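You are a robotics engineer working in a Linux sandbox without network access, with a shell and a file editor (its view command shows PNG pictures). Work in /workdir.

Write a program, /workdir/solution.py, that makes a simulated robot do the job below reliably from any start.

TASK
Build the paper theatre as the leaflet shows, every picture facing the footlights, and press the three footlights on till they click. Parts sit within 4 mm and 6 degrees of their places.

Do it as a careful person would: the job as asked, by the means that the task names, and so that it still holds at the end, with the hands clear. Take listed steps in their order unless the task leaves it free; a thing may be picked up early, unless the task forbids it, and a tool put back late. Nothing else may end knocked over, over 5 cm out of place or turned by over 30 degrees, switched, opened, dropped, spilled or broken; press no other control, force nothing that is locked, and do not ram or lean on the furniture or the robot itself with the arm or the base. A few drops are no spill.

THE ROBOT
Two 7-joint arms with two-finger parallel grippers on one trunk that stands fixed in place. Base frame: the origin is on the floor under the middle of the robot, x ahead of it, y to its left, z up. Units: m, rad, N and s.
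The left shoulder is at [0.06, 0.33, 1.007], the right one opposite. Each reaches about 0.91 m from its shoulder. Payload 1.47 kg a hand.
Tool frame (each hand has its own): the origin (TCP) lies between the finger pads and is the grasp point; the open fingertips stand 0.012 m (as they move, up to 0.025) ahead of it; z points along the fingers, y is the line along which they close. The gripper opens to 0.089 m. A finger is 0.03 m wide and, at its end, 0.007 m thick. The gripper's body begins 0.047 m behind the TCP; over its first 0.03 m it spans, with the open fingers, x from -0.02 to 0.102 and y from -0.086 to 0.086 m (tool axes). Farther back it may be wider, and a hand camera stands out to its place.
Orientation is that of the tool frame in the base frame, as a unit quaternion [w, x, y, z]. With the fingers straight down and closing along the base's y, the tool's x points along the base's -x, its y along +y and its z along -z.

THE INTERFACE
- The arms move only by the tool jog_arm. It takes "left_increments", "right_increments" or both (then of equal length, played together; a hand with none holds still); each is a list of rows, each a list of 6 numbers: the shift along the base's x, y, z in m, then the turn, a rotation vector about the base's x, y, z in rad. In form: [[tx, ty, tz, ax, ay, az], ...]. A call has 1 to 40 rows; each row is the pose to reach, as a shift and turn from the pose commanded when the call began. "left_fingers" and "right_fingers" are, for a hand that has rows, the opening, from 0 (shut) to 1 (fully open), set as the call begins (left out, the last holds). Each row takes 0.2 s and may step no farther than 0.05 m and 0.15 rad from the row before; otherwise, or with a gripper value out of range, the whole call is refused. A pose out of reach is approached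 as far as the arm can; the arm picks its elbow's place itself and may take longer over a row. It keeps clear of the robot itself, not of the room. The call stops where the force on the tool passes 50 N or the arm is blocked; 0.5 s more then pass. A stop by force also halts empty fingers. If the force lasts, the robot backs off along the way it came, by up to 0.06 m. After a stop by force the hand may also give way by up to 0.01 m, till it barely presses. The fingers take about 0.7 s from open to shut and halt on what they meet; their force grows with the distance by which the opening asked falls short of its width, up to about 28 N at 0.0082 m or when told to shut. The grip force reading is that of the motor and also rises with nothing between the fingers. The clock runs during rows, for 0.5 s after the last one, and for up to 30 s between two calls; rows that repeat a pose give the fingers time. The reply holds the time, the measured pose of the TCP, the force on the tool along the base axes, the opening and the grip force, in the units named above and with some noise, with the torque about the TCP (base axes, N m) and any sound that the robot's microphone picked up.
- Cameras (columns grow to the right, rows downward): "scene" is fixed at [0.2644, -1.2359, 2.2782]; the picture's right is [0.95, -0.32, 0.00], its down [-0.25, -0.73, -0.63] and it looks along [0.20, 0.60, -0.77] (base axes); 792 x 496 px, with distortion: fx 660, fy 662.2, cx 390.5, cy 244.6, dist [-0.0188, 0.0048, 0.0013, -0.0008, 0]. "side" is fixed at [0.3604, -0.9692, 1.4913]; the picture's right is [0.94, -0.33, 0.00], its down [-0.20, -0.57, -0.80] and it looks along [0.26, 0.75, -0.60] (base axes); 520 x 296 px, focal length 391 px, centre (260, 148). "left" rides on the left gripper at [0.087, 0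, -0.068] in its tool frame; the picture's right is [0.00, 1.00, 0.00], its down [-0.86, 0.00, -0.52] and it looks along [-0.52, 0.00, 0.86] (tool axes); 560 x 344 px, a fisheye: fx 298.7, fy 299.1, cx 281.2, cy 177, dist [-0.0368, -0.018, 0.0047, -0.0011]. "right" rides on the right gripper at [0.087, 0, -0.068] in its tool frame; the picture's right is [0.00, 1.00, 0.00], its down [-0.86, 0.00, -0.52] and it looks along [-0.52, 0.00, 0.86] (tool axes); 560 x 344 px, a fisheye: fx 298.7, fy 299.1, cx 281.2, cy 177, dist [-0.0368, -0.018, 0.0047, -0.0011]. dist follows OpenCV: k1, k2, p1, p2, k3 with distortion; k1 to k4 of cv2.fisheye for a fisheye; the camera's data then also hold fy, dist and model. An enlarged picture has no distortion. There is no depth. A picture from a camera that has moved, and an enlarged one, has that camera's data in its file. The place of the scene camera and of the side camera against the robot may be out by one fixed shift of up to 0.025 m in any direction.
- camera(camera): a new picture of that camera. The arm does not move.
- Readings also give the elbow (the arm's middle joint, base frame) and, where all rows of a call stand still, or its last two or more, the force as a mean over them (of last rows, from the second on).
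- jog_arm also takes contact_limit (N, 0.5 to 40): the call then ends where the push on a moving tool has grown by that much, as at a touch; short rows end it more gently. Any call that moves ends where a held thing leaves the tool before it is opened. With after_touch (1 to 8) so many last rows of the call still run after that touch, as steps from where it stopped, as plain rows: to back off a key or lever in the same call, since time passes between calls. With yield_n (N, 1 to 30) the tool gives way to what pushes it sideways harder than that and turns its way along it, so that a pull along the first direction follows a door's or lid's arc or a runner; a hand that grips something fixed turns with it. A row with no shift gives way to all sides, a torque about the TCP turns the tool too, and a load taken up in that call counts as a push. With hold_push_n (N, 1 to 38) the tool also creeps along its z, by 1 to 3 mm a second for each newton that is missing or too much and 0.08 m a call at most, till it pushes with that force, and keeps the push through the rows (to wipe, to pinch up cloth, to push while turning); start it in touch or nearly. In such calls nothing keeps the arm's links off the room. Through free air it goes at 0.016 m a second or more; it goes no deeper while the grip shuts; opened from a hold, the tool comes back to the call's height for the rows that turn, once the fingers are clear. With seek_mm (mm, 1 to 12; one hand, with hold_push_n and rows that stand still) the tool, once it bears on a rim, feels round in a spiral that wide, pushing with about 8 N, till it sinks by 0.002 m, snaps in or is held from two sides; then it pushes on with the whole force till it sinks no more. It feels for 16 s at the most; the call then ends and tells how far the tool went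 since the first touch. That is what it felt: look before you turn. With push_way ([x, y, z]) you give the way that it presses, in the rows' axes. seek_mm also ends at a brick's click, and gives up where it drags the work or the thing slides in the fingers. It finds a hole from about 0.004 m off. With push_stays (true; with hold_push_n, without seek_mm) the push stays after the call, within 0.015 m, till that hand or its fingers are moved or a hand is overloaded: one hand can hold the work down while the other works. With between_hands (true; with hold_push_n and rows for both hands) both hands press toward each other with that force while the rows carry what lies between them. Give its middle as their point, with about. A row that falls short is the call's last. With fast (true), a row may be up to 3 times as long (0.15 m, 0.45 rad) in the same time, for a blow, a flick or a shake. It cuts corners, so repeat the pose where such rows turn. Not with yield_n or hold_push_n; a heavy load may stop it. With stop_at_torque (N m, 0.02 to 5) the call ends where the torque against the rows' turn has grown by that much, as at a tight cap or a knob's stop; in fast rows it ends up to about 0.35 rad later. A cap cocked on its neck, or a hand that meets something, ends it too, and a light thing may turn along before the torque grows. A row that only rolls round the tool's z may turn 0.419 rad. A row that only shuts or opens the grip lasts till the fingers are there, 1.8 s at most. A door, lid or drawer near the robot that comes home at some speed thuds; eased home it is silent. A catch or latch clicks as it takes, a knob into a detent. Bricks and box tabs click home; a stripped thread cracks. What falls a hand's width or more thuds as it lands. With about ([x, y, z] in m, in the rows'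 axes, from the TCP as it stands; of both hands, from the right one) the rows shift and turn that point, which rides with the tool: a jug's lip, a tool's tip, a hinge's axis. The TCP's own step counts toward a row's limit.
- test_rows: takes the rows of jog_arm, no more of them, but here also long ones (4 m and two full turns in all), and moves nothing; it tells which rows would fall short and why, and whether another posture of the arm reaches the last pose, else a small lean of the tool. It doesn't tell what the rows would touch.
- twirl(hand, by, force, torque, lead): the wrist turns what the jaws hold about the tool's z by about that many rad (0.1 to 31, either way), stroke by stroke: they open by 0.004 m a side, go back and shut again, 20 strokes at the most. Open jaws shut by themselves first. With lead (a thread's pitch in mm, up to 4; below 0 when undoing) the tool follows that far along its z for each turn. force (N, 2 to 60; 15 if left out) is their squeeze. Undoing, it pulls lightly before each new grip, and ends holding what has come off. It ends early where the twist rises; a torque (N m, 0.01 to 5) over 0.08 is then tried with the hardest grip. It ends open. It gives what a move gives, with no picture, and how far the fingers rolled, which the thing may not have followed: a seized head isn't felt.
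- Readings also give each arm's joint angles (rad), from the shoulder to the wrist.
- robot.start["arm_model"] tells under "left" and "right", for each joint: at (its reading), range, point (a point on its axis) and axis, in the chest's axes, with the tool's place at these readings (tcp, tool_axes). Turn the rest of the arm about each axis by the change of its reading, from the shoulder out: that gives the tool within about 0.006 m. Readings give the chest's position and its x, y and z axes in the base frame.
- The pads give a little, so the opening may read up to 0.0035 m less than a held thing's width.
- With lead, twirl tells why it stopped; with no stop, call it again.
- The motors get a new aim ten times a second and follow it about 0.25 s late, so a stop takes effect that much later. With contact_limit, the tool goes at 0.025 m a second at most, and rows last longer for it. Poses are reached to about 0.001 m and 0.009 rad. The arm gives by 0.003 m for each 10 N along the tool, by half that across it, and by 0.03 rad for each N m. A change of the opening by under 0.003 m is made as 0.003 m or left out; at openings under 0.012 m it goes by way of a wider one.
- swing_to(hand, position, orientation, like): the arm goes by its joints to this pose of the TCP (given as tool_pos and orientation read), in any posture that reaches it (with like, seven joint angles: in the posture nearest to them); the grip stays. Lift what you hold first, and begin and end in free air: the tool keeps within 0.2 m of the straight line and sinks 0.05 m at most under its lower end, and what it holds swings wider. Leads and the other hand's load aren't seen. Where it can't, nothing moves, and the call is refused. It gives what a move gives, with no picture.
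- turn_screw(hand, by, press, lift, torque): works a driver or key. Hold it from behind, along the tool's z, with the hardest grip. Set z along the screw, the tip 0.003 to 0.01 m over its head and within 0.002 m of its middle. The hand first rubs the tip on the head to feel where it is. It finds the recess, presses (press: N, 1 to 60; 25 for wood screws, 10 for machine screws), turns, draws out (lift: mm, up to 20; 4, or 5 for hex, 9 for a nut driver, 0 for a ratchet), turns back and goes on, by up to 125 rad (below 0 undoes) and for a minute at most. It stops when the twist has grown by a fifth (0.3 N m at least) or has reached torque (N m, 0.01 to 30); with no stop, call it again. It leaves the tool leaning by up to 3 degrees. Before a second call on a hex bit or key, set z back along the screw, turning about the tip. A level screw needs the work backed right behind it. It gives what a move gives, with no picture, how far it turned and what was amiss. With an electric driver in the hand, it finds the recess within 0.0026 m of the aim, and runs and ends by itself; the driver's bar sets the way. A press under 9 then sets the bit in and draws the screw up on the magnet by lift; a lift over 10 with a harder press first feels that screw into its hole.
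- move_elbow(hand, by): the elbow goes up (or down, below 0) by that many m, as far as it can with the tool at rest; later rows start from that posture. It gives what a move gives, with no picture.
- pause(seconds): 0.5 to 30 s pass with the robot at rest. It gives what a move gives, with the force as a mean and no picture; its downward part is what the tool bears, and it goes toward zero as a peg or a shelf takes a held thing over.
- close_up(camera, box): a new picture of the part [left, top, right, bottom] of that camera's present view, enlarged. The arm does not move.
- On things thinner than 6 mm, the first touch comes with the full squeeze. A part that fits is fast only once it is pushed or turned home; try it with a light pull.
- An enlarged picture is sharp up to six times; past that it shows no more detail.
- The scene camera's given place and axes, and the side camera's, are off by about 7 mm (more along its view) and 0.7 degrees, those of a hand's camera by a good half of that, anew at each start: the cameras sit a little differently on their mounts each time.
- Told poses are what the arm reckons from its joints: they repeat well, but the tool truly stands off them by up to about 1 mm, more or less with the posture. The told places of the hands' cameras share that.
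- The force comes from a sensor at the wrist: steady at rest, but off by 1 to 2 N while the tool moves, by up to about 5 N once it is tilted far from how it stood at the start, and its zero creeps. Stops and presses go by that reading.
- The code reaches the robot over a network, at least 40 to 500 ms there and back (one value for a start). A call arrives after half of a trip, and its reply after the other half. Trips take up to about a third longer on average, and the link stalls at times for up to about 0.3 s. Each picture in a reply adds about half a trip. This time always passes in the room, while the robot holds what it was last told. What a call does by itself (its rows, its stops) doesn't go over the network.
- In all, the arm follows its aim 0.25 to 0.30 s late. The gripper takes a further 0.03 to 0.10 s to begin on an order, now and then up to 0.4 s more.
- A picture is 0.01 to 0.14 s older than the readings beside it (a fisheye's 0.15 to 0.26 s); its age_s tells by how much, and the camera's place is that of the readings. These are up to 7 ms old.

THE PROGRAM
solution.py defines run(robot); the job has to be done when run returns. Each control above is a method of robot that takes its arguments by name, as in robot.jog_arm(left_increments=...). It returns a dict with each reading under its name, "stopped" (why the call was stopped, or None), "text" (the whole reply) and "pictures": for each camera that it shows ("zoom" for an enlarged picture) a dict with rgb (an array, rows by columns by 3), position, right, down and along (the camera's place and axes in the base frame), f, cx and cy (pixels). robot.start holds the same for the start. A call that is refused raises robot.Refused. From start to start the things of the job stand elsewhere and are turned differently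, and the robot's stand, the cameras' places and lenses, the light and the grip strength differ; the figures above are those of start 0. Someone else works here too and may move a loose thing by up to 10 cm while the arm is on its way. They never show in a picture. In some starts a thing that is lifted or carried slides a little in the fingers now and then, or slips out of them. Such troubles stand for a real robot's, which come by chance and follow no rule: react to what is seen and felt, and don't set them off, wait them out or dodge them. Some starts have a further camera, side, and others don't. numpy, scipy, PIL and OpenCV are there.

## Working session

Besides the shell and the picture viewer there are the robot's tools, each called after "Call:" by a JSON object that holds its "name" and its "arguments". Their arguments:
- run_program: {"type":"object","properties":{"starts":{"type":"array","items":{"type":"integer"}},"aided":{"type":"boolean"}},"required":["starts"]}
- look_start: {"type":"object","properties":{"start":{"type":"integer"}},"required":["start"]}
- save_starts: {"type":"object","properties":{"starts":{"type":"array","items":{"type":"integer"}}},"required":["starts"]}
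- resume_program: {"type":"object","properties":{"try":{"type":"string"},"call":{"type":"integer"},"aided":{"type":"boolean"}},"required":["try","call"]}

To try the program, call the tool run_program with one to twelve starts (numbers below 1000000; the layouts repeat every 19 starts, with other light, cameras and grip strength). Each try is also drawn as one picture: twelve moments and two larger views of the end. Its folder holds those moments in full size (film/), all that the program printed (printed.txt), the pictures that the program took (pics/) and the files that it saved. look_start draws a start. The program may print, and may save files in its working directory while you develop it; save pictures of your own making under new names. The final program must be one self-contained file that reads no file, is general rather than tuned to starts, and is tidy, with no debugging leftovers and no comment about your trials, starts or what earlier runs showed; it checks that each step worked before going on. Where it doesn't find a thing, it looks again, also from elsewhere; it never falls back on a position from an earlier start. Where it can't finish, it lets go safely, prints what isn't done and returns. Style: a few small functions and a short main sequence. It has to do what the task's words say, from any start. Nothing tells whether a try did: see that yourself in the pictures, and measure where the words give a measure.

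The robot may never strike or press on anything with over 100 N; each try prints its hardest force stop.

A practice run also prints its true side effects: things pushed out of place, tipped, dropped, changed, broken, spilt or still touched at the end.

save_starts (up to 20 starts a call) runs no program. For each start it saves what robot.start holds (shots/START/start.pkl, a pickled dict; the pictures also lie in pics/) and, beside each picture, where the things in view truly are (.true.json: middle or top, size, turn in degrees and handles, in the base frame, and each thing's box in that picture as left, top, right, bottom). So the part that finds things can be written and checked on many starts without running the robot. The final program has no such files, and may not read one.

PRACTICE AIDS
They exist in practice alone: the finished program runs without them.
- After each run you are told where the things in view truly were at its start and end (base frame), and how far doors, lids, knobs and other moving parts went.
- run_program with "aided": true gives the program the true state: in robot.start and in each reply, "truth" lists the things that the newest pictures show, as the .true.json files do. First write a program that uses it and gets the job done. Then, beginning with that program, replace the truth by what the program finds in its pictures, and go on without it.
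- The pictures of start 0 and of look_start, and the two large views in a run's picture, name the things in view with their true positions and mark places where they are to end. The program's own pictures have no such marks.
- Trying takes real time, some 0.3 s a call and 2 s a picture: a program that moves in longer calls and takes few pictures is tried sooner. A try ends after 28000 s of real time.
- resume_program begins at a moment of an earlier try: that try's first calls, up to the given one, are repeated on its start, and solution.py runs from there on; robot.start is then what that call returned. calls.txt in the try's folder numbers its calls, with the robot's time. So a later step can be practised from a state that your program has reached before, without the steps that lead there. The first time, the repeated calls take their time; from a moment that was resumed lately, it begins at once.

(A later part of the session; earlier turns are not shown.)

```bash
cd /workdir && cat src/30_see.py src/40_hand.py
```

```text
# ------------------------------------------------------------------------------------------ seeing

CAMERA = pose(87, 0, -68, ry=-31.15) @ pose(rz=90)  # a hand's camera in its tool frame, as told
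FINGER_SIDE = pose(x=15, ry=90)  # the plane of the fingers' sides that face the camera
FINGER_EDGES = np.array(  # their outer edges and ends in that plane, when they are wide open
    [row for s in (-1, 1) for k in np.linspace(0, 1, 6)
     for row in ((-8 * k, 51.9 * s, 0, 0, -s, 0), (-10.9, (47.5 + 2.5 * k) * s, 0, 1, 0, 0))])


class View:
    """A picture and the pose of the camera that took it."""

    def __init__(self, picture, camera):
        self.picture, self.camera = picture, camera
        self.rgb = cv2.GaussianBlur(picture["rgb"].astype(np.float32), (0, 0), 0.7)

    def pixels(self, points):
        lens = self.picture
        local = apply(inv(self.camera), points)
        across, depth = local[..., :2], local[..., 2:]
        scale = 1 / np.maximum(depth, 1)
        if lens.get("model") == "fisheye":
            radius = norm(across, axis=-1, keepdims=True) + 1e-9
            angle = np.arctan2(radius, depth)
            scale = angle * np.polyval([*lens["dist"][::-1], 1], angle ** 2) / radius
        focal = lens["f"], lens.get("fy", lens["f"])
        return across * scale * focal + (lens["cx"] - 0.5, lens["cy"] - 0.5)

    def colours(self, points):
        """The colours seen at a grid of points; NaN where they lie outside the picture."""
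        pixels = self.pixels(points).astype(np.float32)
        return cv2.remap(self.rgb, pixels, None, cv2.INTER_LINEAR, borderValue=(np.nan,) * 3)


def features(rgb):
    """What pictures are compared by: red against the table's green, yellow against blue, light."""
    red, green, blue = np.log(np.moveaxis(rgb, -1, 0) + 20)
    return np.dstack([0.5 * np.tanh((red - green + 0.05) / 0.15), green - blue, (red + green) / 2])


def match(view, sprite, places, span, mask=True):
    """The best score and place of a sprite, shifted in its plane by up to span from the places."""
    margin = int(span / sprite.cell)
    grid, mask = sprite.grid(margin), (sprite.mask & mask).astype(np.uint8)
    sought, best = features(sprite.rgb) * sprite.weights, (-1.0, places[0])
    for place in places:
        seen = view.colours(apply(place, grid))
        seen[np.isnan(seen).any(2)] = COLOURS["grey"]
        scores = cv2.matchTemplate(features(seen) * sprite.weights, sought, cv2.TM_CCOEFF_NORMED, mask=mask)
        _, score, _, at = cv2.minMaxLoc(np.where(np.abs(scores) < 1, scores, 0))
        if score > best[0]:
            shift = sprite.plane[:3, :2] @ (np.subtract(at, margin) * sprite.cell)
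            best = score, place @ pose(*shift)
    return best


def locate(view, sprite, place, span, roll, mask=True):
    """The score and place of an upright sprite within a shift of span and that roll of the place."""
    for step, span in ((roll / 4, span), (roll / 20, 2)):
        score, place = match(view, sprite, [place @ pose(ry=step * k) for k in range(-4, 5)], span, mask)
    return score, place


def edge_hits(view, edges, tint, place, reach):
    """The edge points that show within reach of this place: the points, their pixels, and the
    factors that turn a miss in pixels into mm across the edge."""
    points, inward = edges[:, :3], edges[:, 3:]
    along = np.cross(inward, (0, 0, 1))
    offsets = np.arange(-reach - 0.6, reach + 0.61, 0.15)
    lines = points[:, None] + offsets[:, None] * inward[:, None]
    seen = np.mean([view.colours(apply(place, lines + k * along[:, None])) for k in (-1, 0, 1)], 0)
    shade = seen @ tint
    rise = np.nan_to_num(shade[:, 8:] - shade[:, :-8])
    peak, rows = rise[:, 1:-1].argmax(1) + 1, np.arange(len(edges))
    before, top, after = (rise[rows, peak + k] for k in (-1, 0, 1))
    sharp = (top > before) & (top > after) & (top > 1.5 + 0.1 * np.abs(shade[rows, peak + 8]))
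    offset = offsets[peak + 4] + 0.075 * (before - after) / np.minimum(before - 2 * top + after, -1e-6)
    found = (points + offset[:, None] * inward)[sharp]
    pixels = view.pixels(apply(place, found))
    normal = (view.pixels(apply(place, found + along[sharp])) - pixels)[:, ::-1] * (1, -1)
    per_mm = ((view.pixels(apply(place, found + inward[sharp])) - pixels) * normal).sum(1)
    return edges[sharp], pixels, normal / per_mm[:, None]


def misses(view, place, hits):
    edges, pixels, factors = hits
    return ((view.pixels(apply(place, edges[:, :3])) - pixels) * factors).sum(1)


def fit(view, board, place, free=(0, 1, 5)):
    """The board's place refined on its edges, or None if they are not near there. free names those
    of the six numbers of a pose that may change."""
    basis = np.eye(6)[list(free)]
    for reach in (12, 5, 2, 1):
        hits = edge_hits(view, board.edges(), board.tint, place, reach)
        if len(hits[0]) < 25:
            return None
        step = least_squares(lambda x: misses(view, place @ pose(*x @ basis), hits),
                             np.zeros(len(free)), loss="cauchy", f_scale=reach / 6)
        place = place @ pose(*step.x @ basis)
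    enough = np.abs(hits[0][np.abs(step.fun) < 0.8, 3:5]).sum(0) >= board.size[::-1] / 10
    return place if enough.all() else None


def solve_mount(sightings):
    """A camera's pose on its mount and the stage's place, from pairs of a view and the place that
    the stage seemed to have in it. The open fingers, seen in each view, steady the result."""
    guess = pose(*sightings[0][1][:3, 3], rz=yaw(sightings[0][1]))
    spread, fingers = (0.4, 0.4, 0.4, 0.1, 0.1, 0.03), []

    def finger_place(view, x):
        return view.camera @ inv(CAMERA @ pose(*x[:6])) @ FINGER_SIDE

    def stage_misses(x):
        mount, place = pose(*x[:6]), guess @ pose(*x[6:9], rz=x[9])
        return np.array([six(inv(place) @ view.camera @ mount @ inv(view.camera) @ seen)
                         for view, seen in sightings])

    def all_misses(x):
        return np.concatenate([*stage_misses(x) / spread,
                               *[0.75 * misses(view, finger_place(view, x), hits) for view, hits in fingers]])

    x = least_squares(all_misses, np.zeros(10)).x
    for reach in (3, 1.5):
        fingers = [(view, edge_hits(view, FINGER_EDGES, (-1, -1, -1), finger_place(view, x), reach))
                   for view, _ in sightings]
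        x = least_squares(all_misses, x, loss="soft_l1").x
    log('AGREE', np.abs(stage_misses(x)).max(0).round(2))
    if np.abs(stage_misses(x)).max() > 3:
        raise Trouble("the views of the stage disagree")
    return pose(*x[:6]), guess @ pose(*x[6:9], rz=x[9])


# ------------------------------------------------------------------------------------------ moving

REACH = 640  # the most that an arm is stretched, from shoulder to wrist
EASY_POSTURE = np.array([0, -0.6, 0, 2.3, 0, 1.4, -2.3])  # the elbow up, the wrist bent down
NUDGES = [(0, 0), (0, 1.5), (0, -1.5), (2.5, 0), (-2.5, 0), (0, 3.5), (0, -3.5)]


class Trouble(Exception):
    """A step that did not work."""


class Hand:
    def __init__(self, robot, name):
        self.robot, self.name, self.side = robot, name, 1 if name == "left" else -1
        self.arm, self.chest = robot.start["arm_model"][name], robot.start["chest position"]
        self.shoulder = 1000 * np.add(self.chest, self.arm["point"][0])
        self.parking = pose(360, 450 * self.side, 1070, rz=70 * self.side) @ pose(ry=180)
        self.mount = pose()  # the camera's true pose against its told one
        self.grip = None  # the tool's pose in the frame of the part that it holds
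        self.read(robot.start)

    def read(self, reply, asked=None):
        """Take in a reply. The pose last asked for, if it was reached, tells better than the
        measured one what the next rows will count from."""
        w, *xyz = reply[f"{self.name}_orientation"]
        turn = Rotation.from_quat([*xyz, w]).as_rotvec(degrees=True)
        self.tool = pose(*np.multiply(reply[f"{self.name}_tool_pos"], 1000), *turn)
        reached = asked is not None and not reply["stopped"] and max(apart(asked, self.tool)) < 2.5
        self.asked = blend(asked, self.tool, 0.3) if reached else self.tool
        self.gap, self.joints = 1000 * reply[f"{self.name}_grip_width"], reply[f"{self.name}_joint angles"]
        self.reply = reply

    def wrist(self, tool):
        """Where the forearm ends at a pose of the tool."""
        return apply(tool, (*76 * unit(apply(inv(tool), self.shoulder)[:2]), -247))

    def excess(self, tool):
        """By how much a pose of the tool lies out of reach."""
        return norm(self.wrist(tool) - self.shoulder) - REACH

    def within_reach(self, place, grip):
        """The tool's pose for a held thing's place, leaning to the shoulder as far as it has to."""
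        tool, pivot = place @ grip, place[:3, 3]
        axis = unit(np.cross(apply(tool, (0, 0, -247)) - pivot, self.shoulder - pivot))
        for _ in range(12):
            if self.excess(tool) > 0.1:
                tool = turned(tool, pivot, axis * min(self.excess(tool) / 7, 6))
        return tool

    def steps(self, a, b, grip, step):
        start, end = self.within_reach(a, grip), self.within_reach(b, grip)
        distance, angle = apart(start, end)
        if distance <= step and angle <= min(step / 2, 7):
            return [end]
        middle = blend(a, b, 0.5)
        return self.steps(a, middle, grip, step) + self.steps(middle, b, grip, step)

    def rows(self, tools):
        rows = [[*(tool - self.asked)[:3, 3] / 1000, *np.radians(six(tool @ inv(self.asked))[3:])]
                for tool in tools]
        return {f"{self.name}_increments": np.round(rows, 6).tolist()}

    def play(self, tools, gap=None, **options):
        """Run through poses of the tool, one a row; False if the arm was stopped on the way."""
        if gap is not None:
            options[f"{self.name}_fingers"] = gap / 89
        for first in range(0, len(tools), 40):
            some = tools[first:first + 40]
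            self.read(self.robot.jog_arm(**self.rows(some), **options), some[-1])
            if self.reply["stopped"]:
                return False
        return True

    def move(self, places, grip, step=42, **options):
        """Take a frame through the places in straight lines; grip is the tool's pose in it."""
        tools = []
        for a, b in zip([self.tool @ inv(grip), *places], places):
            tools += self.steps(a, b, grip, step)
            tools.append(tools[-1])
        free = self.play(tools, **options)
        if "out of reach" in self.reply["text"] and apart(self.tool, tools[-1])[0] > 4:
            raise Trouble(f"the {self.name} arm did not reach its aim")
        if not free and "contact_limit" not in options:
            raise Trouble(self.reply["stopped"])
        return free

    def rest(self):
        """Let the arm come to rest; tells the upward force on the tool."""
        self.read(self.robot.pause(seconds=0.5), self.asked)
        return self.reply[f"{self.name}_wrist_force"][2]

    def fingers(self, gap):
        self.play([self.asked] * 2, gap)

    def holds(self, force=2):
        return self.gap > 1 and self.reply[f"{self.name}_gripper_force"] > force

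    def shut(self, part, place, width):
        """Grip a part that is at this place: its faces hard, its edges too lightly to buckle it."""
        opening = self.gap
        if part.is_solid(width):
            self.fingers(0)
            caught = -2 < self.gap - width < 1.5
        else:
            for gap in np.arange(width + 5, width - 8, -1.5):
                self.fingers(gap + 5.5)
                self.fingers(gap)
                if caught := self.holds(4) and self.gap > gap + 0.4:
                    break
        if not caught:
            self.fingers(opening)
            raise Trouble(f"the fingers missed the {part.name}")
        if width < 5:  # the pads turn a card to lie flat between them
            across = self.tool[:3, 1] * np.sign(self.tool[:3, 1] @ place[:3, 1])
            place = turned(place, apply(self.tool, (0, 0, FINGERTIP)), turn_between(place[:3, 1], across))
        part.holder, self.grip = self, inv(place) @ self.tool

    def insert(self, seat, grip, depth):
        """Lower a held part into its seat. Where it bears on the rim, try a little to the side."""
        for nudge in NUDGES:
            self.move([seat @ pose(*nudge, depth + 4)], grip, step=10)
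            for _ in range(2):
                self.move([seat @ pose(*nudge)], grip, step=4, contact_limit=7)
                height = (inv(seat) @ self.tool @ inv(grip))[2, 3]
                log('IN', r6(inv(seat) @ self.tool @ inv(grip)))
                if height < 2:
                    return True
            if height < depth - 5:
                return True
        return False

    def settle(self, seat, grip, axes):
        """Bring a held part exactly over its seat, along those of the seat's axes that are 1."""
        for _ in range(5):
            offset = (inv(seat) @ self.tool @ inv(grip))[:3, 3]
            if norm(offset * axes) < 0.45:
                return
            self.move([seat @ pose(*offset - offset * axes)], grip)

    def tool_at(self, joints):
        """The tool's pose at these joint angles."""
        arm, tool = self.arm, pose(*1000 * np.add(self.chest, self.arm["tcp"]))
        tool[:3, :3] = np.transpose(arm["tool_axes"])
        for k in range(6, -1, -1):
            turn = np.multiply(arm["axis"][k], np.degrees(joints[k] - arm["at"][k]))
            tool = turned(tool, 1000 * np.add(self.chest, arm["point"][k]), turn)
        return tool

    def posture(self, tool):
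        """The easiest joint angles for a pose of the tool. The wrist may roll, but not bend back."""
        def flaws(joints):
            miss = six(inv(tool) @ self.tool_at(joints))
            return np.r_[miss / (4, 4, 4, 1, 1, 1), 3 * (joints - EASY_POSTURE)[:6]]

        rolled = [np.r_[EASY_POSTURE[:6], roll] for roll in range(-3, 4)]
        start = min(rolled, key=lambda each: norm(flaws(each)))
        joints = least_squares(flaws, start, bounds=((-3, -2, -3, 0.1, -3, 0.3, -9), 9), ftol=1e-3).x
        return np.r_[joints[:6], (joints[6] + np.pi) % (2 * np.pi) - np.pi]

    def try_swing(self, tool, joints, halvings):
        """Go to a pose by the joints. A way that is refused is split in two, so many times over."""
        x, y, z, w = Rotation.from_matrix(tool[:3, :3]).as_quat()
        with suppress(self.robot.Refused):
            self.read(self.robot.swing_to(hand=self.name, position=(tool[:3, 3] / 1000).tolist(),
                                          orientation=[w, x, y, z], like=joints.clip(-3, 3).tolist()))
            return not self.reply["stopped"]
        middle = (joints + self.joints) / 2
        halfway = self.tool_at(middle)
        halfway[2, 3] = max(halfway[2, 3], min(tool[2, 3], self.tool[2, 3]))
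        legs = (halfway, middle), (tool, joints)
        return halvings > 0 and all(self.try_swing(*leg, halvings - 1) for leg in legs)

    def swing(self, tool):
        """Go to a pose in free air by the joints: at once, or else by way of the parking place.
        That lies off the table, so a hand that holds a part tries harder to do without it."""
        tool = self.within_reach(tool, pose())
        joints = self.posture(tool)
        if not self.try_swing(tool, joints, 3 if self.holds() else 0):
            self.try_swing(self.parking, self.posture(self.parking), 3)
            if not self.try_swing(tool, joints, 2):
                raise Trouble(f"the {self.name} arm finds no way to its aim")

    def reaches(self, tools):
        rows = self.rows([self.within_reach(tool, pose()) for tool in tools])
        return "fall short" not in self.robot.test_rows(**rows)["text"]

    def park(self):
        self.swing(self.parking)

    def aim(self, point, distance, heading, slant, **options):
        """Point the camera at a point. It looks toward heading, counted outward from straight
        ahead, and by slant off straight down."""
        place = pose(*point, rz=self.side * heading) @ pose(ry=180 - slant) @ pose(rz=90)
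        self.move([place], pose(z=-distance) @ inv(CAMERA), **options)

    def look(self, points=None):
        """A new view from this hand's camera, enlarged on the points if any are given."""
        if points is None:
            picture = self.robot.camera(camera=self.name)["pictures"][self.name]
        else:
            wide = self.robot.start["pictures"][self.name]
            pixels = View(wide, self.tool @ CAMERA @ self.mount).pixels(points)
            size = np.array(wide["rgb"].shape[1::-1])
            low = np.clip(pixels.min(0) - 12, 0, size - 40)
            high = np.clip(pixels.max(0) + 12, low + 40, size)
            part = [int(value) for value in (*low, *high)]
            picture = self.robot.close_up(camera=self.name, box=part)["pictures"]["zoom"]
        told = self.tool @ CAMERA
        axes = np.c_[picture["right"], picture["down"], picture["along"]]
        told[:3, :3] = Rotation.from_matrix(axes).as_matrix()
        return View(picture, told @ self.mount)
```

```bash
cd /workdir && cat src/45_grips.py src/50_job.py
```

```text
# ------------------------------------------------------------------- gripping a part that lies anyhow

ROOM = 12  # by how much the fingers open wider than what they are to take


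def fingertip(gap):
    return np.sqrt(55 ** 2 - (gap / 2 - 8) ** 2) - 29.8


def overlap(tool, gap, points, margin=2):
    """How deep each point lies in the hand or in the way that it came by; below 0 if clear."""
    half, tip = gap / 2, fingertip(gap)
    low, high, wide, front = np.transpose([[
        (-15, 15, half + 7, tip), (-9, 9, half + 14, tip - 6), (-13, 13, half + 25, tip - 24),
        (-9, 9, half + 50, -32), (-24, 24, 52, -45), (0, 106, 17, -56), (-63, 42, 50, -80)]])
    x, y, z = apply(inv(tool), points).T
    inside = (low - margin < x) & (x < high + margin) & (np.abs(y) < wide + margin)
    return np.where(inside, front, -np.inf).max(0) - z


def hand_points(tool, gap):
    points = np.mgrid[-65:110:5, -95:96:5, -125:26:5].reshape(3, -1).T
    between = (np.abs(points[:, 1]) < gap / 2 - 2) & (points[:, 2] > -30)
    return apply(tool, points[(overlap(pose(), gap, points) > -2) & ~between])


def grip_on(part, turn, lane, depth):
    """The fingers so turned, so far to the side and so deep over a part: how poor a hold that is,
    the tool's pose and the width held. None if the part would not stay in them."""
    points = apply(inv(turn), part.points - part.middle)
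    x, y, z = points.T
    end = z[np.abs(x - lane) < 15].min() + depth
    held = (np.abs(x - lane) < 15) & (z < end)
    low, width = y[held].min(), np.ptp(y[held])
    touched = [points[held & (np.abs(y - level) < 1)][:, ::2] for level in (low, low + width)]
    a, b = (spots[norm(spots, axis=1).argmin()] for spots in touched)
    if abs(turn[1, 1]) > 0.5:
        firm = np.ptp(x[held & (z < end - 3)]) > 12
        flaw = 0.3 * norm(a) - 2 * depth
    else:  # edges are held best where they are long and parallel
        along = x * turn[1, 2] - z * turn[1, 0]
        first, length = along[held].min(), np.ptp(along[held])
        beside = [y[(first + k <= along) & (along <= first + length + k)] for k in (-4, 4)]
        ends = [(each.min(), each.max()) if len(each) else (0, 0) for each in (y[held], *beside)]
        taper = np.ptp(ends, axis=0).sum()
        firm = 15 < width < 72 and taper < 9 and norm(a - b) < width / 3
        flaw = 40 + width / 5 + 4 * taper + 300 / (length + 2) - 2 * depth
        flaw += sum(norm(spot) + 0.4 * abs(spot[0] - lane) for spot in (a, b))
    if firm:
        return flaw, pose(*part.middle) @ turn @ pose(lane, low + width / 2, end - fingertip(width)), width


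@cache
def face_grips(part):
    grips = []
    for spin, flip in product(range(0, 360, 15), (0, 180)):
        turn = pose(ry=spin) @ pose(rz=flip)
        x = apply(inv(turn), part.points - part.middle)[:, 0]
        lanes = np.arange(x.min() + 4, x.max() - 3, 6)
        grips += [grip_on(part, turn, lane, depth) for lane, depth in product(lanes, (8, 12, 17))]
    return [grip for grip in grips if grip]


@cache
def edge_grips(part):
    turns = [pose(ry=spin) @ pose(rz=90) @ pose(ry=pitch)
             for spin, pitch in product(range(0, 360, 15), np.arange(0, 360, 11.25))]
    grips = [grip_on(part, *way) for way in product(turns, (-14, -7, 0, 7, 14), (2.4, 6, 12))]
    return [grip for grip in grips if grip]


def all_grips(part):
    """Every grip on a part: how poor a hold it is, the tool's pose and the width held."""
    if isinstance(part, Card):
        return [(-100, part.grip, part.width), *face_grips(part), *edge_grips(part)]
    tool = pose(z=-4) @ from_above(part.hand)
    return [(abs(turn + 90) / 5 - lean,
             pose(z=part.tip, rz=turn) @ pose(ry=lean) @ pose(lane) @ tool, part.width)
            for turn in range(-135, 46, 15) for lean, lane in ((52, -10.5), (35, -8), (15, -2))]


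def free_grips(grips, obstacles):
    """Those grips at which the hand meets no obstacle, the best first, each with its width."""
    for _, grip, width in sorted(grips, key=lambda each: each[0]):
        if overlap(grip, width + ROOM, obstacles).max() < 0:
            yield grip, width


def next_grip(card):
    """How the other hand is to take a held card, and how wide it may open. The card's own hand takes
    it as nearly as it can by the card's own grip; the other one takes it from opposite, and leaves
    that grip free if it can."""
    giver = card.holder
    taken, way = hand_points(giver.grip, giver.gap), card.grip[:3, 2]
    if giver.name == card.hand:
        grips, way = face_grips(card), -way
        choices = np.vstack([taken, hand_points(card.grip, card.width + ROOM)]), taken
    else:
        grips, choices = [(-100, card.grip, card.width), *face_grips(card)], [taken]
    grips = [(flaw - 60 * grip[:3, 2] @ way, grip, width) for flaw, grip, width in grips]
    for obstacles in choices:
        for grip, width in free_grips(grips, obstacles):
            gaps = width + ROOM + np.arange(0, 25, 4)
            return grip, max(gap for gap in gaps if overlap(grip, gap, taken).max() < 0)
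    raise Trouble(f"there is no room for both hands on the {card.name}")


# ----------------------------------------------------------------------------------------- the job

TABLE_MIDDLE = (650, -100, 770)  # where the search for the stage begins
LOOKOUTS = [(25, 30), (90, 10), (50, 45), (140, 20)]  # heading and slant of the views of a search
SURVEY = [(15, 56), (45, 56), (20, 32), (90, 30), (90, 0), (140, 25)]  # and of those of a lost part
SWEEP = 55  # how far the line between the hands may swing from left-right as they turn the stage
ARM_GIVE = 0.385  # by how much a hand lags when it drags a thing, for each N that it presses on it
ARM_RADIUS = 60
TRIES = 6  # how often a part is tried before the job is given up


class Job:
    def __init__(self, robot):
        self.robot = robot
        self.clear = 160  # the height over the stage at which things pass over all that stands
        self.hands = {name: Hand(robot, name) for name in ("right", "left")}
        self.stage, self.racks, self.beam, self.parts = unpack()
        self.stage.place = pose(*TABLE_MIDDLE)

    def cards_of(self, hand):
        return [part for part in self.parts if part.hand == hand.name and type(part) in (Card, Backdrop)]

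    def other(self, hand):
        return self.hands["left" if hand.name == "right" else "right"]

    def high(self, place, extra=0):
        return at_height(place, self.stage.place[2, 3] + self.clear + extra)

    # finding things

    def guesses(self, hand, board, near, turns):
        """Rough places of a board, each seen from elsewhere."""
        for heading, slant in LOOKOUTS:
            hand.aim(near, 420, heading, slant, gap=89)
            yield match(hand.look(), board.sprite, [pose(*near, rz=turn) for turn in turns], 220)[1]

    def sightings(self, hand, guess):
        """Views of the stage from all round, each with the place that it seems to have in it."""
        stage = self.stage
        places = [guess @ pose(z=z, rz=turn) for z in range(-24, 25, 8) for turn in (-3, 0, 3)]
        for heading, slant in ((10, 55), (90, 25), (160, 10), (90, -15)):
            hand.aim(guess[:3, 3], 350, heading, slant)
            hand.rest()
            fingers = apply(hand.tool @ FINGER_SIDE, FINGER_EDGES[:, :3] * 1.1)
            view = hand.look(np.vstack([apply(guess, stage.corners * 1.1), fingers]))
            score, place = match(view, stage.sprite, places, 60)
            if score < 0.4 or (place := fit(view, stage, place, range(6))) is None:
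                raise Trouble("the stage is not there")
            yield view, place

    def calibrate(self, hand):
        """Find the stage, and by it the true pose of the hand's camera."""
        for guess in self.guesses(hand, self.stage, self.stage.place[:3, 3], range(0, 360, 6)):
            with suppress(Trouble):
                hand.mount, self.stage.place = solve_mount(list(self.sightings(hand, guess)))
                log('MOUNT', hand.name, r6(hand.mount), r6(self.stage.place))
                return
        raise Trouble("the stage was not found")

    def find(self, hand, board, near, turns=range(-132, -47, 6)):
        for guess in self.guesses(hand, board, near, turns):
            hand.aim(guess[:3, 3], 350, 90, 0)
            view = hand.look(apply(guess, board.corners * 1.2))
            _, place = match(view, board.sprite, [guess @ pose(rz=turn) for turn in range(-8, 9, 2)], 50)
            place = fit(view, board, place)
            if place is not None:
                board.place = place
                return
        raise Trouble(f"the {board.name} was not found")

    def still_there(self, hand, board, limit=6):
        """Refine a board's place from where the hand is. If it has been moved, seek it anew."""
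        place = fit(hand.look(apply(board.place, board.edges()[:, :3])), board, board.place)
        if place is None or apart(place, board.place)[0] > limit:
            self.find(hand, board, board.place[:3, 3])
            return False
        board.place = place
        return True

    def sort_cards(self, hand):
        """See which card stands in which slot of the hand's rack."""
        rack, cards = self.racks[hand.name], self.cards_of(hand)
        hand.aim(apply(rack.place, (0, 0, 30)), 350, 35, 48, gap=89)
        view = hand.look(apply(rack.place, box((-110, 110), (-95, 95), (0, 130))))
        scores = [[match(view, card.sprite, [rack.place @ pose(*slot)], 4, card.sprite.grid()[..., 2] > 4)[0]
                   for slot in rack.slots] for card in cards]
        for i, j in zip(*linear_sum_assignment(scores, maximize=True)):
            cards[i].spot = cards[i].home = pose(*rack.slots[j])
            log(cards[i].name, rack.slots[j], round(scores[i][j], 2), np.round(sorted(scores[i])[-2:], 2))

    # making room

    def drag(self, hand, spot, shift, push=26):
        """Press the shut fingers on a spot of a thing, with so many N, and draw it along."""
        grip = from_above(hand.name)
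        hand.move([self.high(spot), spot @ pose(z=8)], grip, gap=0)
        hand.move([spot @ pose(z=-6)], grip, contact_limit=4)
        touch = hand.tool @ inv(grip)
        end = pose(*shift + ARM_GIVE * push * unit(shift)) @ touch
        with suppress(Trouble):
            hand.move([touch] * 5 + [end], grip, step=8, hold_push_n=push)
        hand.move([self.high(hand.tool @ inv(grip), 20)], grip)

    def lane(self):
        """The y of the two racks' inner edges, left and right."""
        return [apply(self.racks[name].place, (125 * side, -50, 0))[1]
                for name, side in (("left", 1), ("right", -1))]

    def draw_racks(self):
        """Draw each rack near enough for its hand, and aside if the stage has no room to turn."""
        left, right = self.lane()
        aside = max(0, norm(self.stage.size) + 10 - (left - right)) / 2
        if abs(yaw(self.stage.place) + 90) < 25:
            aside = 0
        for name, hand in self.hands.items():
            rack = self.racks[name]
            tools = [card.place @ pose(z=card.depth + 2, rx=1) @ card.grip for card in self.cards_of(hand)]
            nearer = np.clip(1.2 * max(map(hand.excess, tools)) + 3, 0, 38)
            if nearer > 3 or aside > 1:
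                self.drag(hand, rack.place @ pose(27, -58), (-nearer, aside * hand.side, 0))
                self.find(hand, rack, rack.place[:3, 3])
                hand.park()

    def swivel(self, turn):
        """Turn the stage about its middle, as far as one stroke goes: the two hands push on
        opposite sides, near opposite corners."""
        start, sense = self.stage.place, np.sign(turn)
        width, depth = self.stage.size / 2
        faces = [pose(rz=90 * k) @ pose(*spot, -7) for k, spot in
                 enumerate([(width, 55 * sense), (depth, 85 * sense)] * 2)]
        offsets = [(start @ face - start)[:2, 3] for face in faces]
        rooms = [(SWEEP + sense * np.degrees(np.arctan2(x, y))) % 360 for x, y in offsets]
        room, k = max((room, k) for k, room in enumerate(rooms) if room < 2 * SWEEP + 5)
        angles = np.linspace(-14, min(abs(turn), room), 36) * sense
        paths = {}
        for name, face in (("left", faces[k]), ("right", faces[k - 2])):
            sides = [start @ pose(rz=angle) @ face for angle in angles]
            paths[self.hands[name]] = [pose(*apply(side, (np.abs(side[:2, 0]) @ (15, 8.5), 0, 0)))
                                       for side in sides]
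        grip, rows = from_above("left"), {}
        for hand, path in paths.items():
            hand.move([self.high(path[0]), path[0] @ pose(z=25)], grip, gap=0)
            hand.move([path[0]], grip, contact_limit=5)
            rows |= hand.rows([hand.within_reach(place, grip) for place in path + path[-2:-5:-1]])
        if not any(hand.reply["stopped"] for hand in paths):
            reply = self.robot.jog_arm(**rows)
            log('SWIVEL', angles[-1], reply['text'].replace('\n', ' | ')[:900])
            for hand in paths:
                hand.read(reply)
        for hand in paths:
            hand.move([self.high(hand.tool, 25)], pose())
            hand.park()

    def face_stage(self):
        """Bring the stage between the racks' front halves, its footlight side to the robot."""
        hand, stage = self.hands["right"], self.stage
        goal = pose(self.front, np.mean(self.lane()), stage.place[2, 3], rz=-90)
        for _ in range(9):
            distance, angle = apart(stage.place, goal)
            if distance > 12:
                shift = (goal - stage.place)[:3, 3]
                self.drag(hand, pose(*stage.place[:3, 3] + 40 * unit(shift), rz=-90), shift)
            elif angle > 3:
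                self.swivel(yaw(inv(stage.place) @ goal))
            else:
                return
            self.find(hand, stage, goal[:3, 3], range(0, 360, 6))
            log('STAGE', r6(stage.place), 'goal', r6(goal)[:2])
        raise Trouble("the stage could not be turned to face the robot")

    def set_up(self):
        for hand in self.hands.values():
            hand.park()
        for name, hand in self.hands.items():
            self.calibrate(hand)
            self.find(hand, self.racks[name], self.stage.place[:3, 3] + (0, 280 * hand.side, -10.5))
            self.sort_cards(hand)
            hand.park()
        self.front = min(rack.place[0, 3] for rack in self.racks.values()) - 84
        self.draw_racks()
        self.face_stage()
        self.hands["right"].park()
```

```bash
cd /workdir && cat src/60_cards.py src/80_main.py
```

```text
    # cards

    def watch(self, hand):
        """Put the hand's camera before the stage, out of the other arm's way."""
        x, y, z = self.stage.place[:3, 3]
        hand.aim((x + 70, y + hand.side * max(120, 0.35 * abs(hand.shoulder[1] - y)), z), 412, 5, 58, gap=0)

    def front_view(self, watcher, top):
        """The watcher's view of the stage up to that height, set right by the stage's edges."""
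        stage = self.stage
        view = watcher.look(apply(stage.place, [*stage.corners, (-110, -36, top), (110, -36, top)]))
        seen = fit(view, stage, stage.place, (0, 1, 2, 5))
        if seen is None or max(apart(seen, stage.place, corner)[0] for corner in stage.corners) > 10:
            raise Trouble("the stage is not where it was")
        view.camera = stage.place @ inv(seen) @ view.camera
        return view

    def see_portal(self, hand):
        """How far the beam lies off its place on the stage, seen from above."""
        top = pose(0, -36, 143)
        hand.aim((self.stage.place @ top)[:3, 3], 250, 90, 0, gap=89)
        hand.rest()
        view = hand.look(apply(self.stage.place @ top, self.beam.corners * (1.05, 8, 1)))
        stage = fit(view, self.stage, self.stage.place)
        if stage is not None:
            self.stage.place = stage
        seen = fit(view, self.beam, self.stage.place @ top)
        if seen is None:
            raise Trouble("the beam is not seen on its pillars")
        log('PORTAL', r6(inv(self.stage.place @ top) @ seen))
        return inv(self.stage.place @ top) @ seen

    def prepare(self, card):
        """The beam lies loose on its rack. Its seat and the crest's sway with the pillars."""
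        hand = self.hands[card.hand]
        if card.name == "beam":
            leans = [six(part.spot)[3] for part in self.parts if "pillar" in part.name]
            left, right = (-2.3 * lean * (abs(lean) > 1.2) for lean in leans)
            log('LEAN', leans)
            card.sway = pose(y=(left + right) / 2, rz=np.degrees((right - left) / 188))
            self.find(hand, self.beam, apply(card.place, (0, 0, card.height)))
            card.board, card.spot = self.beam, pose(z=-card.height)
        if card.name == "crest":
            card.sway = self.see_portal(hand)

    def grasp(self, part):
        hand = self.hands[part.hand]
        hand.fingers(part.width + max(19, part.height / 4))
        hand.move([part.place @ pose(z=part.height - part.tip + 16)], part.grip)
        hand.move([part.place], part.grip, contact_limit=6)
        log('GRIP', part.name, r6(inv(part.place) @ hand.tool @ inv(part.grip)))
        if apart(hand.tool @ inv(part.grip), part.place)[0] > 7:
            raise Trouble(f"the hand did not get down to the {part.name}")
        hand.shut(part, part.place, part.width)

    def pick(self, card):
        hand = self.hands[card.hand]
        self.watch(self.other(hand))
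        self.prepare(card)
        for _ in range(3):
            hand.move([self.high(card.place, -card.tip)], card.grip, gap=60)
            if self.still_there(hand, card.board):
                break
        self.grasp(card)
        hand.move([card.place @ pose(z=card.depth + 4)], hand.grip, step=6)
        hand.move([self.high(card.place, card.depth)], card.grip)

    def see_held(self, card):
        """Correct the grip on a card that hangs over the stage by what the watcher sees."""
        hand, stage, grip = card.holder, self.stage, card.holder.grip
        hand.rest()
        if not hand.holds():
            raise Trouble(f"the {card.name} is no longer in the fingers")
        place = fit(hand.look(apply(stage.place, stage.edges()[:, :3])), stage, stage.place)
        log('OWN', card.name, r6(place))
        if place is not None and apart(place, stage.place)[0] < 5 and card.name != "beam":
            stage.place = place
        place = hand.tool @ inv(grip)
        view = self.front_view(self.other(hand), (inv(stage.place) @ place)[2, 3] + card.height + 12)
        local = apply(inv(grip), card.sprite.grid())
        mask = (np.abs(local[..., 0]) > 22) | (local[..., 2] > FINGERTIP + 6)
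        score, seen = locate(view, card.sprite, place, 22 + 1.6 * card.period, 12, mask)
        log('HELD', card.name, round(score, 2), r6(card.grip @ inv(hand.tool) @ seen))
        if score > 0.38:
            hand.grip = inv(seen) @ hand.tool

    def put(self, card):
        hand, stage = self.hands[card.hand], self.stage
        seat = pose(*card.slot) @ card.tilt @ card.sway
        hover = seat @ pose(0, -6, card.depth + 20)
        hand.grip = card.grip
        hand.move([self.high(stage.place @ hover, card.depth)], hand.grip)
        for last_try in (False, True):
            hand.move([stage.place @ hover], hand.grip)
            self.see_held(card)
            if hand.insert(stage.place @ seat @ pose(z=card.drop), hand.grip, card.depth - card.drop):
                break
            if last_try or not card.well_held():
                raise Trouble(f"the {card.name} does not go in")
        hand.settle(stage.place @ seat @ inv(card.sway), hand.grip, (0, 1, 0))
        self.leave(card)
        if card.name in ("beam", "crest"):
            self.straighten(card)
        self.check_seated(card, self.other(hand))

    def leave(self, card):
        """Let go and draw back. A card that went in steeply pitched is righted by the open fingers."""
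        hand, stage, grip = card.holder, self.stage, card.holder.grip
        hand.fingers(card.width + 6)
        card.lay(hand.tool @ inv(grip))
        if card.drop > 9:
            tip = stage.place @ pose(*card.slot) @ pose(4, 3, 61, rx=15)
            hand.move([tip], from_above(hand.name), step=3)
            hand.move([tip @ pose(z=30)], from_above(hand.name))
        place = hand.tool @ inv(grip)
        hand.move([place @ pose(z=card.height - card.tip + 14)], grip, step=12)
        aside = stage.place @ pose(-170 * hand.side, 0)
        extra = max(0, pose(*card.slot)[2, 3] + card.height + 17 - self.clear) - card.tip
        hand.move([self.high(place @ pose(y=-6), extra), self.high(aside, extra)], grip)

    def straighten(self, card):
        """Where the pillars lean in their slots, draw them upright by the beam or the crest, a
        little farther each time that they sink back. Tells whether they stand upright."""
        hand = self.hands[card.hand]
        for farther in (0, 0.15, 0.3, 0.15):
            sway = self.see_portal(hand)
            seat = self.stage.place @ pose(*card.slot)
            card.lay(seat @ sway)
            if max(apart(card.place, seat, end)[0] for end in self.beam.corners) < 2.7:
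                return True
            log('NOTE straighten', r6(sway))
            aim = seat @ pose(y=-farther * sway[1, 3])
            hand.move([card.place @ pose(z=60)], card.grip)
            self.grasp(card)
            hand.move([aim], hand.grip, step=2)
            hand.settle(aim, hand.grip, (0, 1, 0))
            self.leave(card)
        return False

    def check_seated(self, card, watcher):
        stage, seat = self.stage, pose(*card.slot)
        view = self.front_view(watcher, seat[2, 3] + card.height + 40)
        mask = card.sprite.grid()[..., 2] > 1
        score, seen = locate(view, card.sprite, stage.place @ seat, 16, 8, mask)
        log('SEATED', card.name, round(score, 2), r6(inv(stage.place @ seat) @ seen))
        distance, angle = apart(seen, stage.place @ seat, card.middle)
        if score < 0.38 or distance > 3.5 or angle > 4:
            raise Trouble(f"the {card.name} is not seen in its place")
        if "pillar" in card.name:
            leaning = [stage.place @ seat @ pose(rx=k / 4) for k in range(-12, 13)]
            _, seen = match(view, card.sprite, leaning, 3, mask)
        self.seat(card, seen)

    def seat(self, part, place):
        part.board = self.stage
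        part.lay(place)
        self.stage.holes.pop(part.slot, None)
        if isinstance(part, Backdrop):  # it hides the stage's back edge, all but the ends
            x, y = self.stage.outline[:, :2].T
            self.stage.outline = self.stage.outline[(y < part.slot[1]) | (np.abs(x) > 100)]
        self.clear = max(self.clear, pose(*part.slot)[2, 3] + part.height + 17)

    # footlights

    def see_brass(self, sprite, place, span):
        """The place of a footlight or a pin that stands upright within span of this one, or None."""
        around = box((-span - 12, span + 12), (-span - 12, span + 12), (0, 20))
        score, seen = match(self.hands[Footlight.hand].look(apply(place, around)), sprite, [place], span)
        log('LIGHT', round(score, 2), r6(inv(place) @ seen)[:3])
        return seen if score > 0.6 else None

    def pick_light(self, light):
        hand = self.hands[light.hand]
        if apart(hand.tool, light.place @ light.grip)[1] > 15:
            self.hands_up()
            hand.move([self.high(light.place)], light.grip)
        hand.move([light.place @ pose(z=45)], light.grip, gap=60)
        place = self.see_brass(light.sprite, light.place, 15)
        if place is None:
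            raise Trouble(f"the {light.name} is not where it was")
        light.lay(place)
        self.grasp(light)

    def on_pin(self, light, seat):
        seen = self.see_brass(light.sprite, seat, 7)
        return seen is not None and apart(seen, seat)[0] < 2.5

    def press(self, light, seat, grip):
        """Push a footlight onto its pin till it clicks; False if it is still loose. The push slants
        to the front, since the arm gives to the back. A footlight that slides in the fingers first
        is taken by its bulb, so that they bear on its rim."""
        hand, bulb, deep = self.hands[light.hand], pose(z=6) @ grip, pose(0, -2.8, -8.5)
        hand.move([seat @ pose(z=12), seat @ pose(z=7.5)], grip, step=3)
        hand.settle(seat, grip, (1, 1, 0))
        weight = hand.rest()
        log('OVER', r6(inv(seat) @ hand.tool @ inv(grip))[:3])
        for z, hold in ((5.5, grip), (2, bulb), (2, bulb)):
            hand.move([seat @ place for place in (pose(z=z), deep, deep, pose(z=-2))], hold, step=3)
            log('PUSHED', r6(inv(seat) @ hand.tool @ inv(hold))[:3], "snap" in hand.reply["text"])
            if "snap" in hand.reply["text"]:
                return True
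            if not self.on_pin(light, seat):
                return False
            hand.fingers(light.width + 8)
            hand.grip = pose(z=3) @ bulb
            hand.move([seat], hand.grip, step=3)
            hand.settle(seat, hand.grip, (1, 1, 1))
            hand.fingers(0)
        hand.move([seat @ pose(z=2.5)], hand.grip)
        log('NOTE pull')
        return hand.rest() < weight - 2.5

    def leave_light(self, light, place):
        hand = self.hands[light.hand]
        hand.fingers(light.width + 8)
        light.lay(place)
        hand.move([place @ pose(0, -2, 26)], hand.grip, step=10)

    def take_back(self, light, way):
        """Stand a footlight on its rack again, which rights one that has tipped in the fingers."""
        hand, home = self.hands[light.hand], light.board.place @ light.home
        hand.move([*way, home @ pose(z=24), home @ pose(z=8)], hand.grip, step=20)
        hand.move([home], hand.grip, step=3, contact_limit=3)
        self.leave_light(light, home)

    def put_light(self, light):
        hand, stage = self.hands[light.hand], self.stage
        u, v, _ = (inv(stage.place) @ hand.tool @ inv(hand.grip))[:3, 3]
        spots = (u, v), (min(u, 190), v), (150, -68), light.slot, (light.slot[0], -81.5)
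        way = [stage.place @ pose(*spot, 13) for spot in spots]
        hand.move(way, hand.grip, step=20)
        hand.rest()
        if not hand.holds():
            raise Trouble(f"the {light.name} is no longer in the fingers")
        seat = self.see_brass(light.pin, stage.place @ pose(*light.slot), 4)
        seen = self.see_brass(light.sprite, hand.tool @ inv(hand.grip), 7)
        if seat is None or seen is None or not self.press(light, seat, inv(seen) @ hand.tool):
            self.take_back(light, way[3:0:-1])
            raise Trouble(f"the {light.name} did not go on its pin")
        self.leave_light(light, seat)
        if not self.on_pin(light, seat):
            raise Trouble(f"the {light.name} is not seen on its pin")
        self.seat(light, seat)
        hand.move([stage.place @ pose(180, -70, 30)], hand.grip)
    # the main sequence

    def hands_up(self):
        """Lift the hands clear. An empty one is parked, one that holds a part waits over its rack."""
        for hand in self.hands.values():
            if hand.tool[2, 3] < self.high(hand.tool, 100)[2, 3]:
                hand.move([self.high(hand.tool, 140)], pose(), step=25)
        for hand in sorted(self.hands.values(), key=Hand.holds):
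            if hand.holds():
                hand.swing(self.high(self.racks[hand.name].place @ pose(y=-60), 170) @ from_above(hand.name))
            else:
                hand.park()

    def install(self, part):
        """Bring a part to its place. After a trouble, see how things stand and go on from there."""
        if isinstance(part, Card):
            pick, retrieve, put = self.pick, self.retrieve, self.put
        else:
            pick, retrieve, put = self.pick_light, self.retrieve_light, self.put_light
        for attempt in range(TRIES):
            try:
                if attempt:
                    self.take_stock(part)
                    retrieve(part)
                else:
                    pick(part)
                if part.board is not self.stage:
                    put(part)
                return
            except (Trouble, self.robot.Refused) as trouble:
                print(f"Trouble with the {part.name}: {trouble}")
        raise Trouble(f"the {part.name} could not be put in")

    def let_go(self):
        """Set down on its rack whatever is still held, and take the hands clear."""
        self.hands_up()
        for hand in filter(Hand.holds, self.hands.values()):
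            hand.move([at_height(hand.tool, self.stage.place[2, 3])], pose(), contact_limit=3)
            hand.fingers(hand.gap + ROOM)
            self.hands_up()


def build(job):
    for part in job.parts:
        if part.board is not job.stage:
            job.install(part)
    job.hands_up()
    if not job.straighten(next(part for part in job.parts if part.name == "crest")):
        raise Trouble("the pillars lean")


def run(robot):
    job = Job(robot)
    try:
        job.set_up()
        build(job)
        print("The theatre is built and its footlights are on.")
    except (Trouble, robot.Refused) as trouble:
        missing = ", ".join(part.name for part in job.parts if part.board is not job.stage)
        print(f"Gave up: {trouble}. Not put in: {missing or 'none'}.")
    with suppress(Trouble, robot.Refused):
        job.let_go()
```

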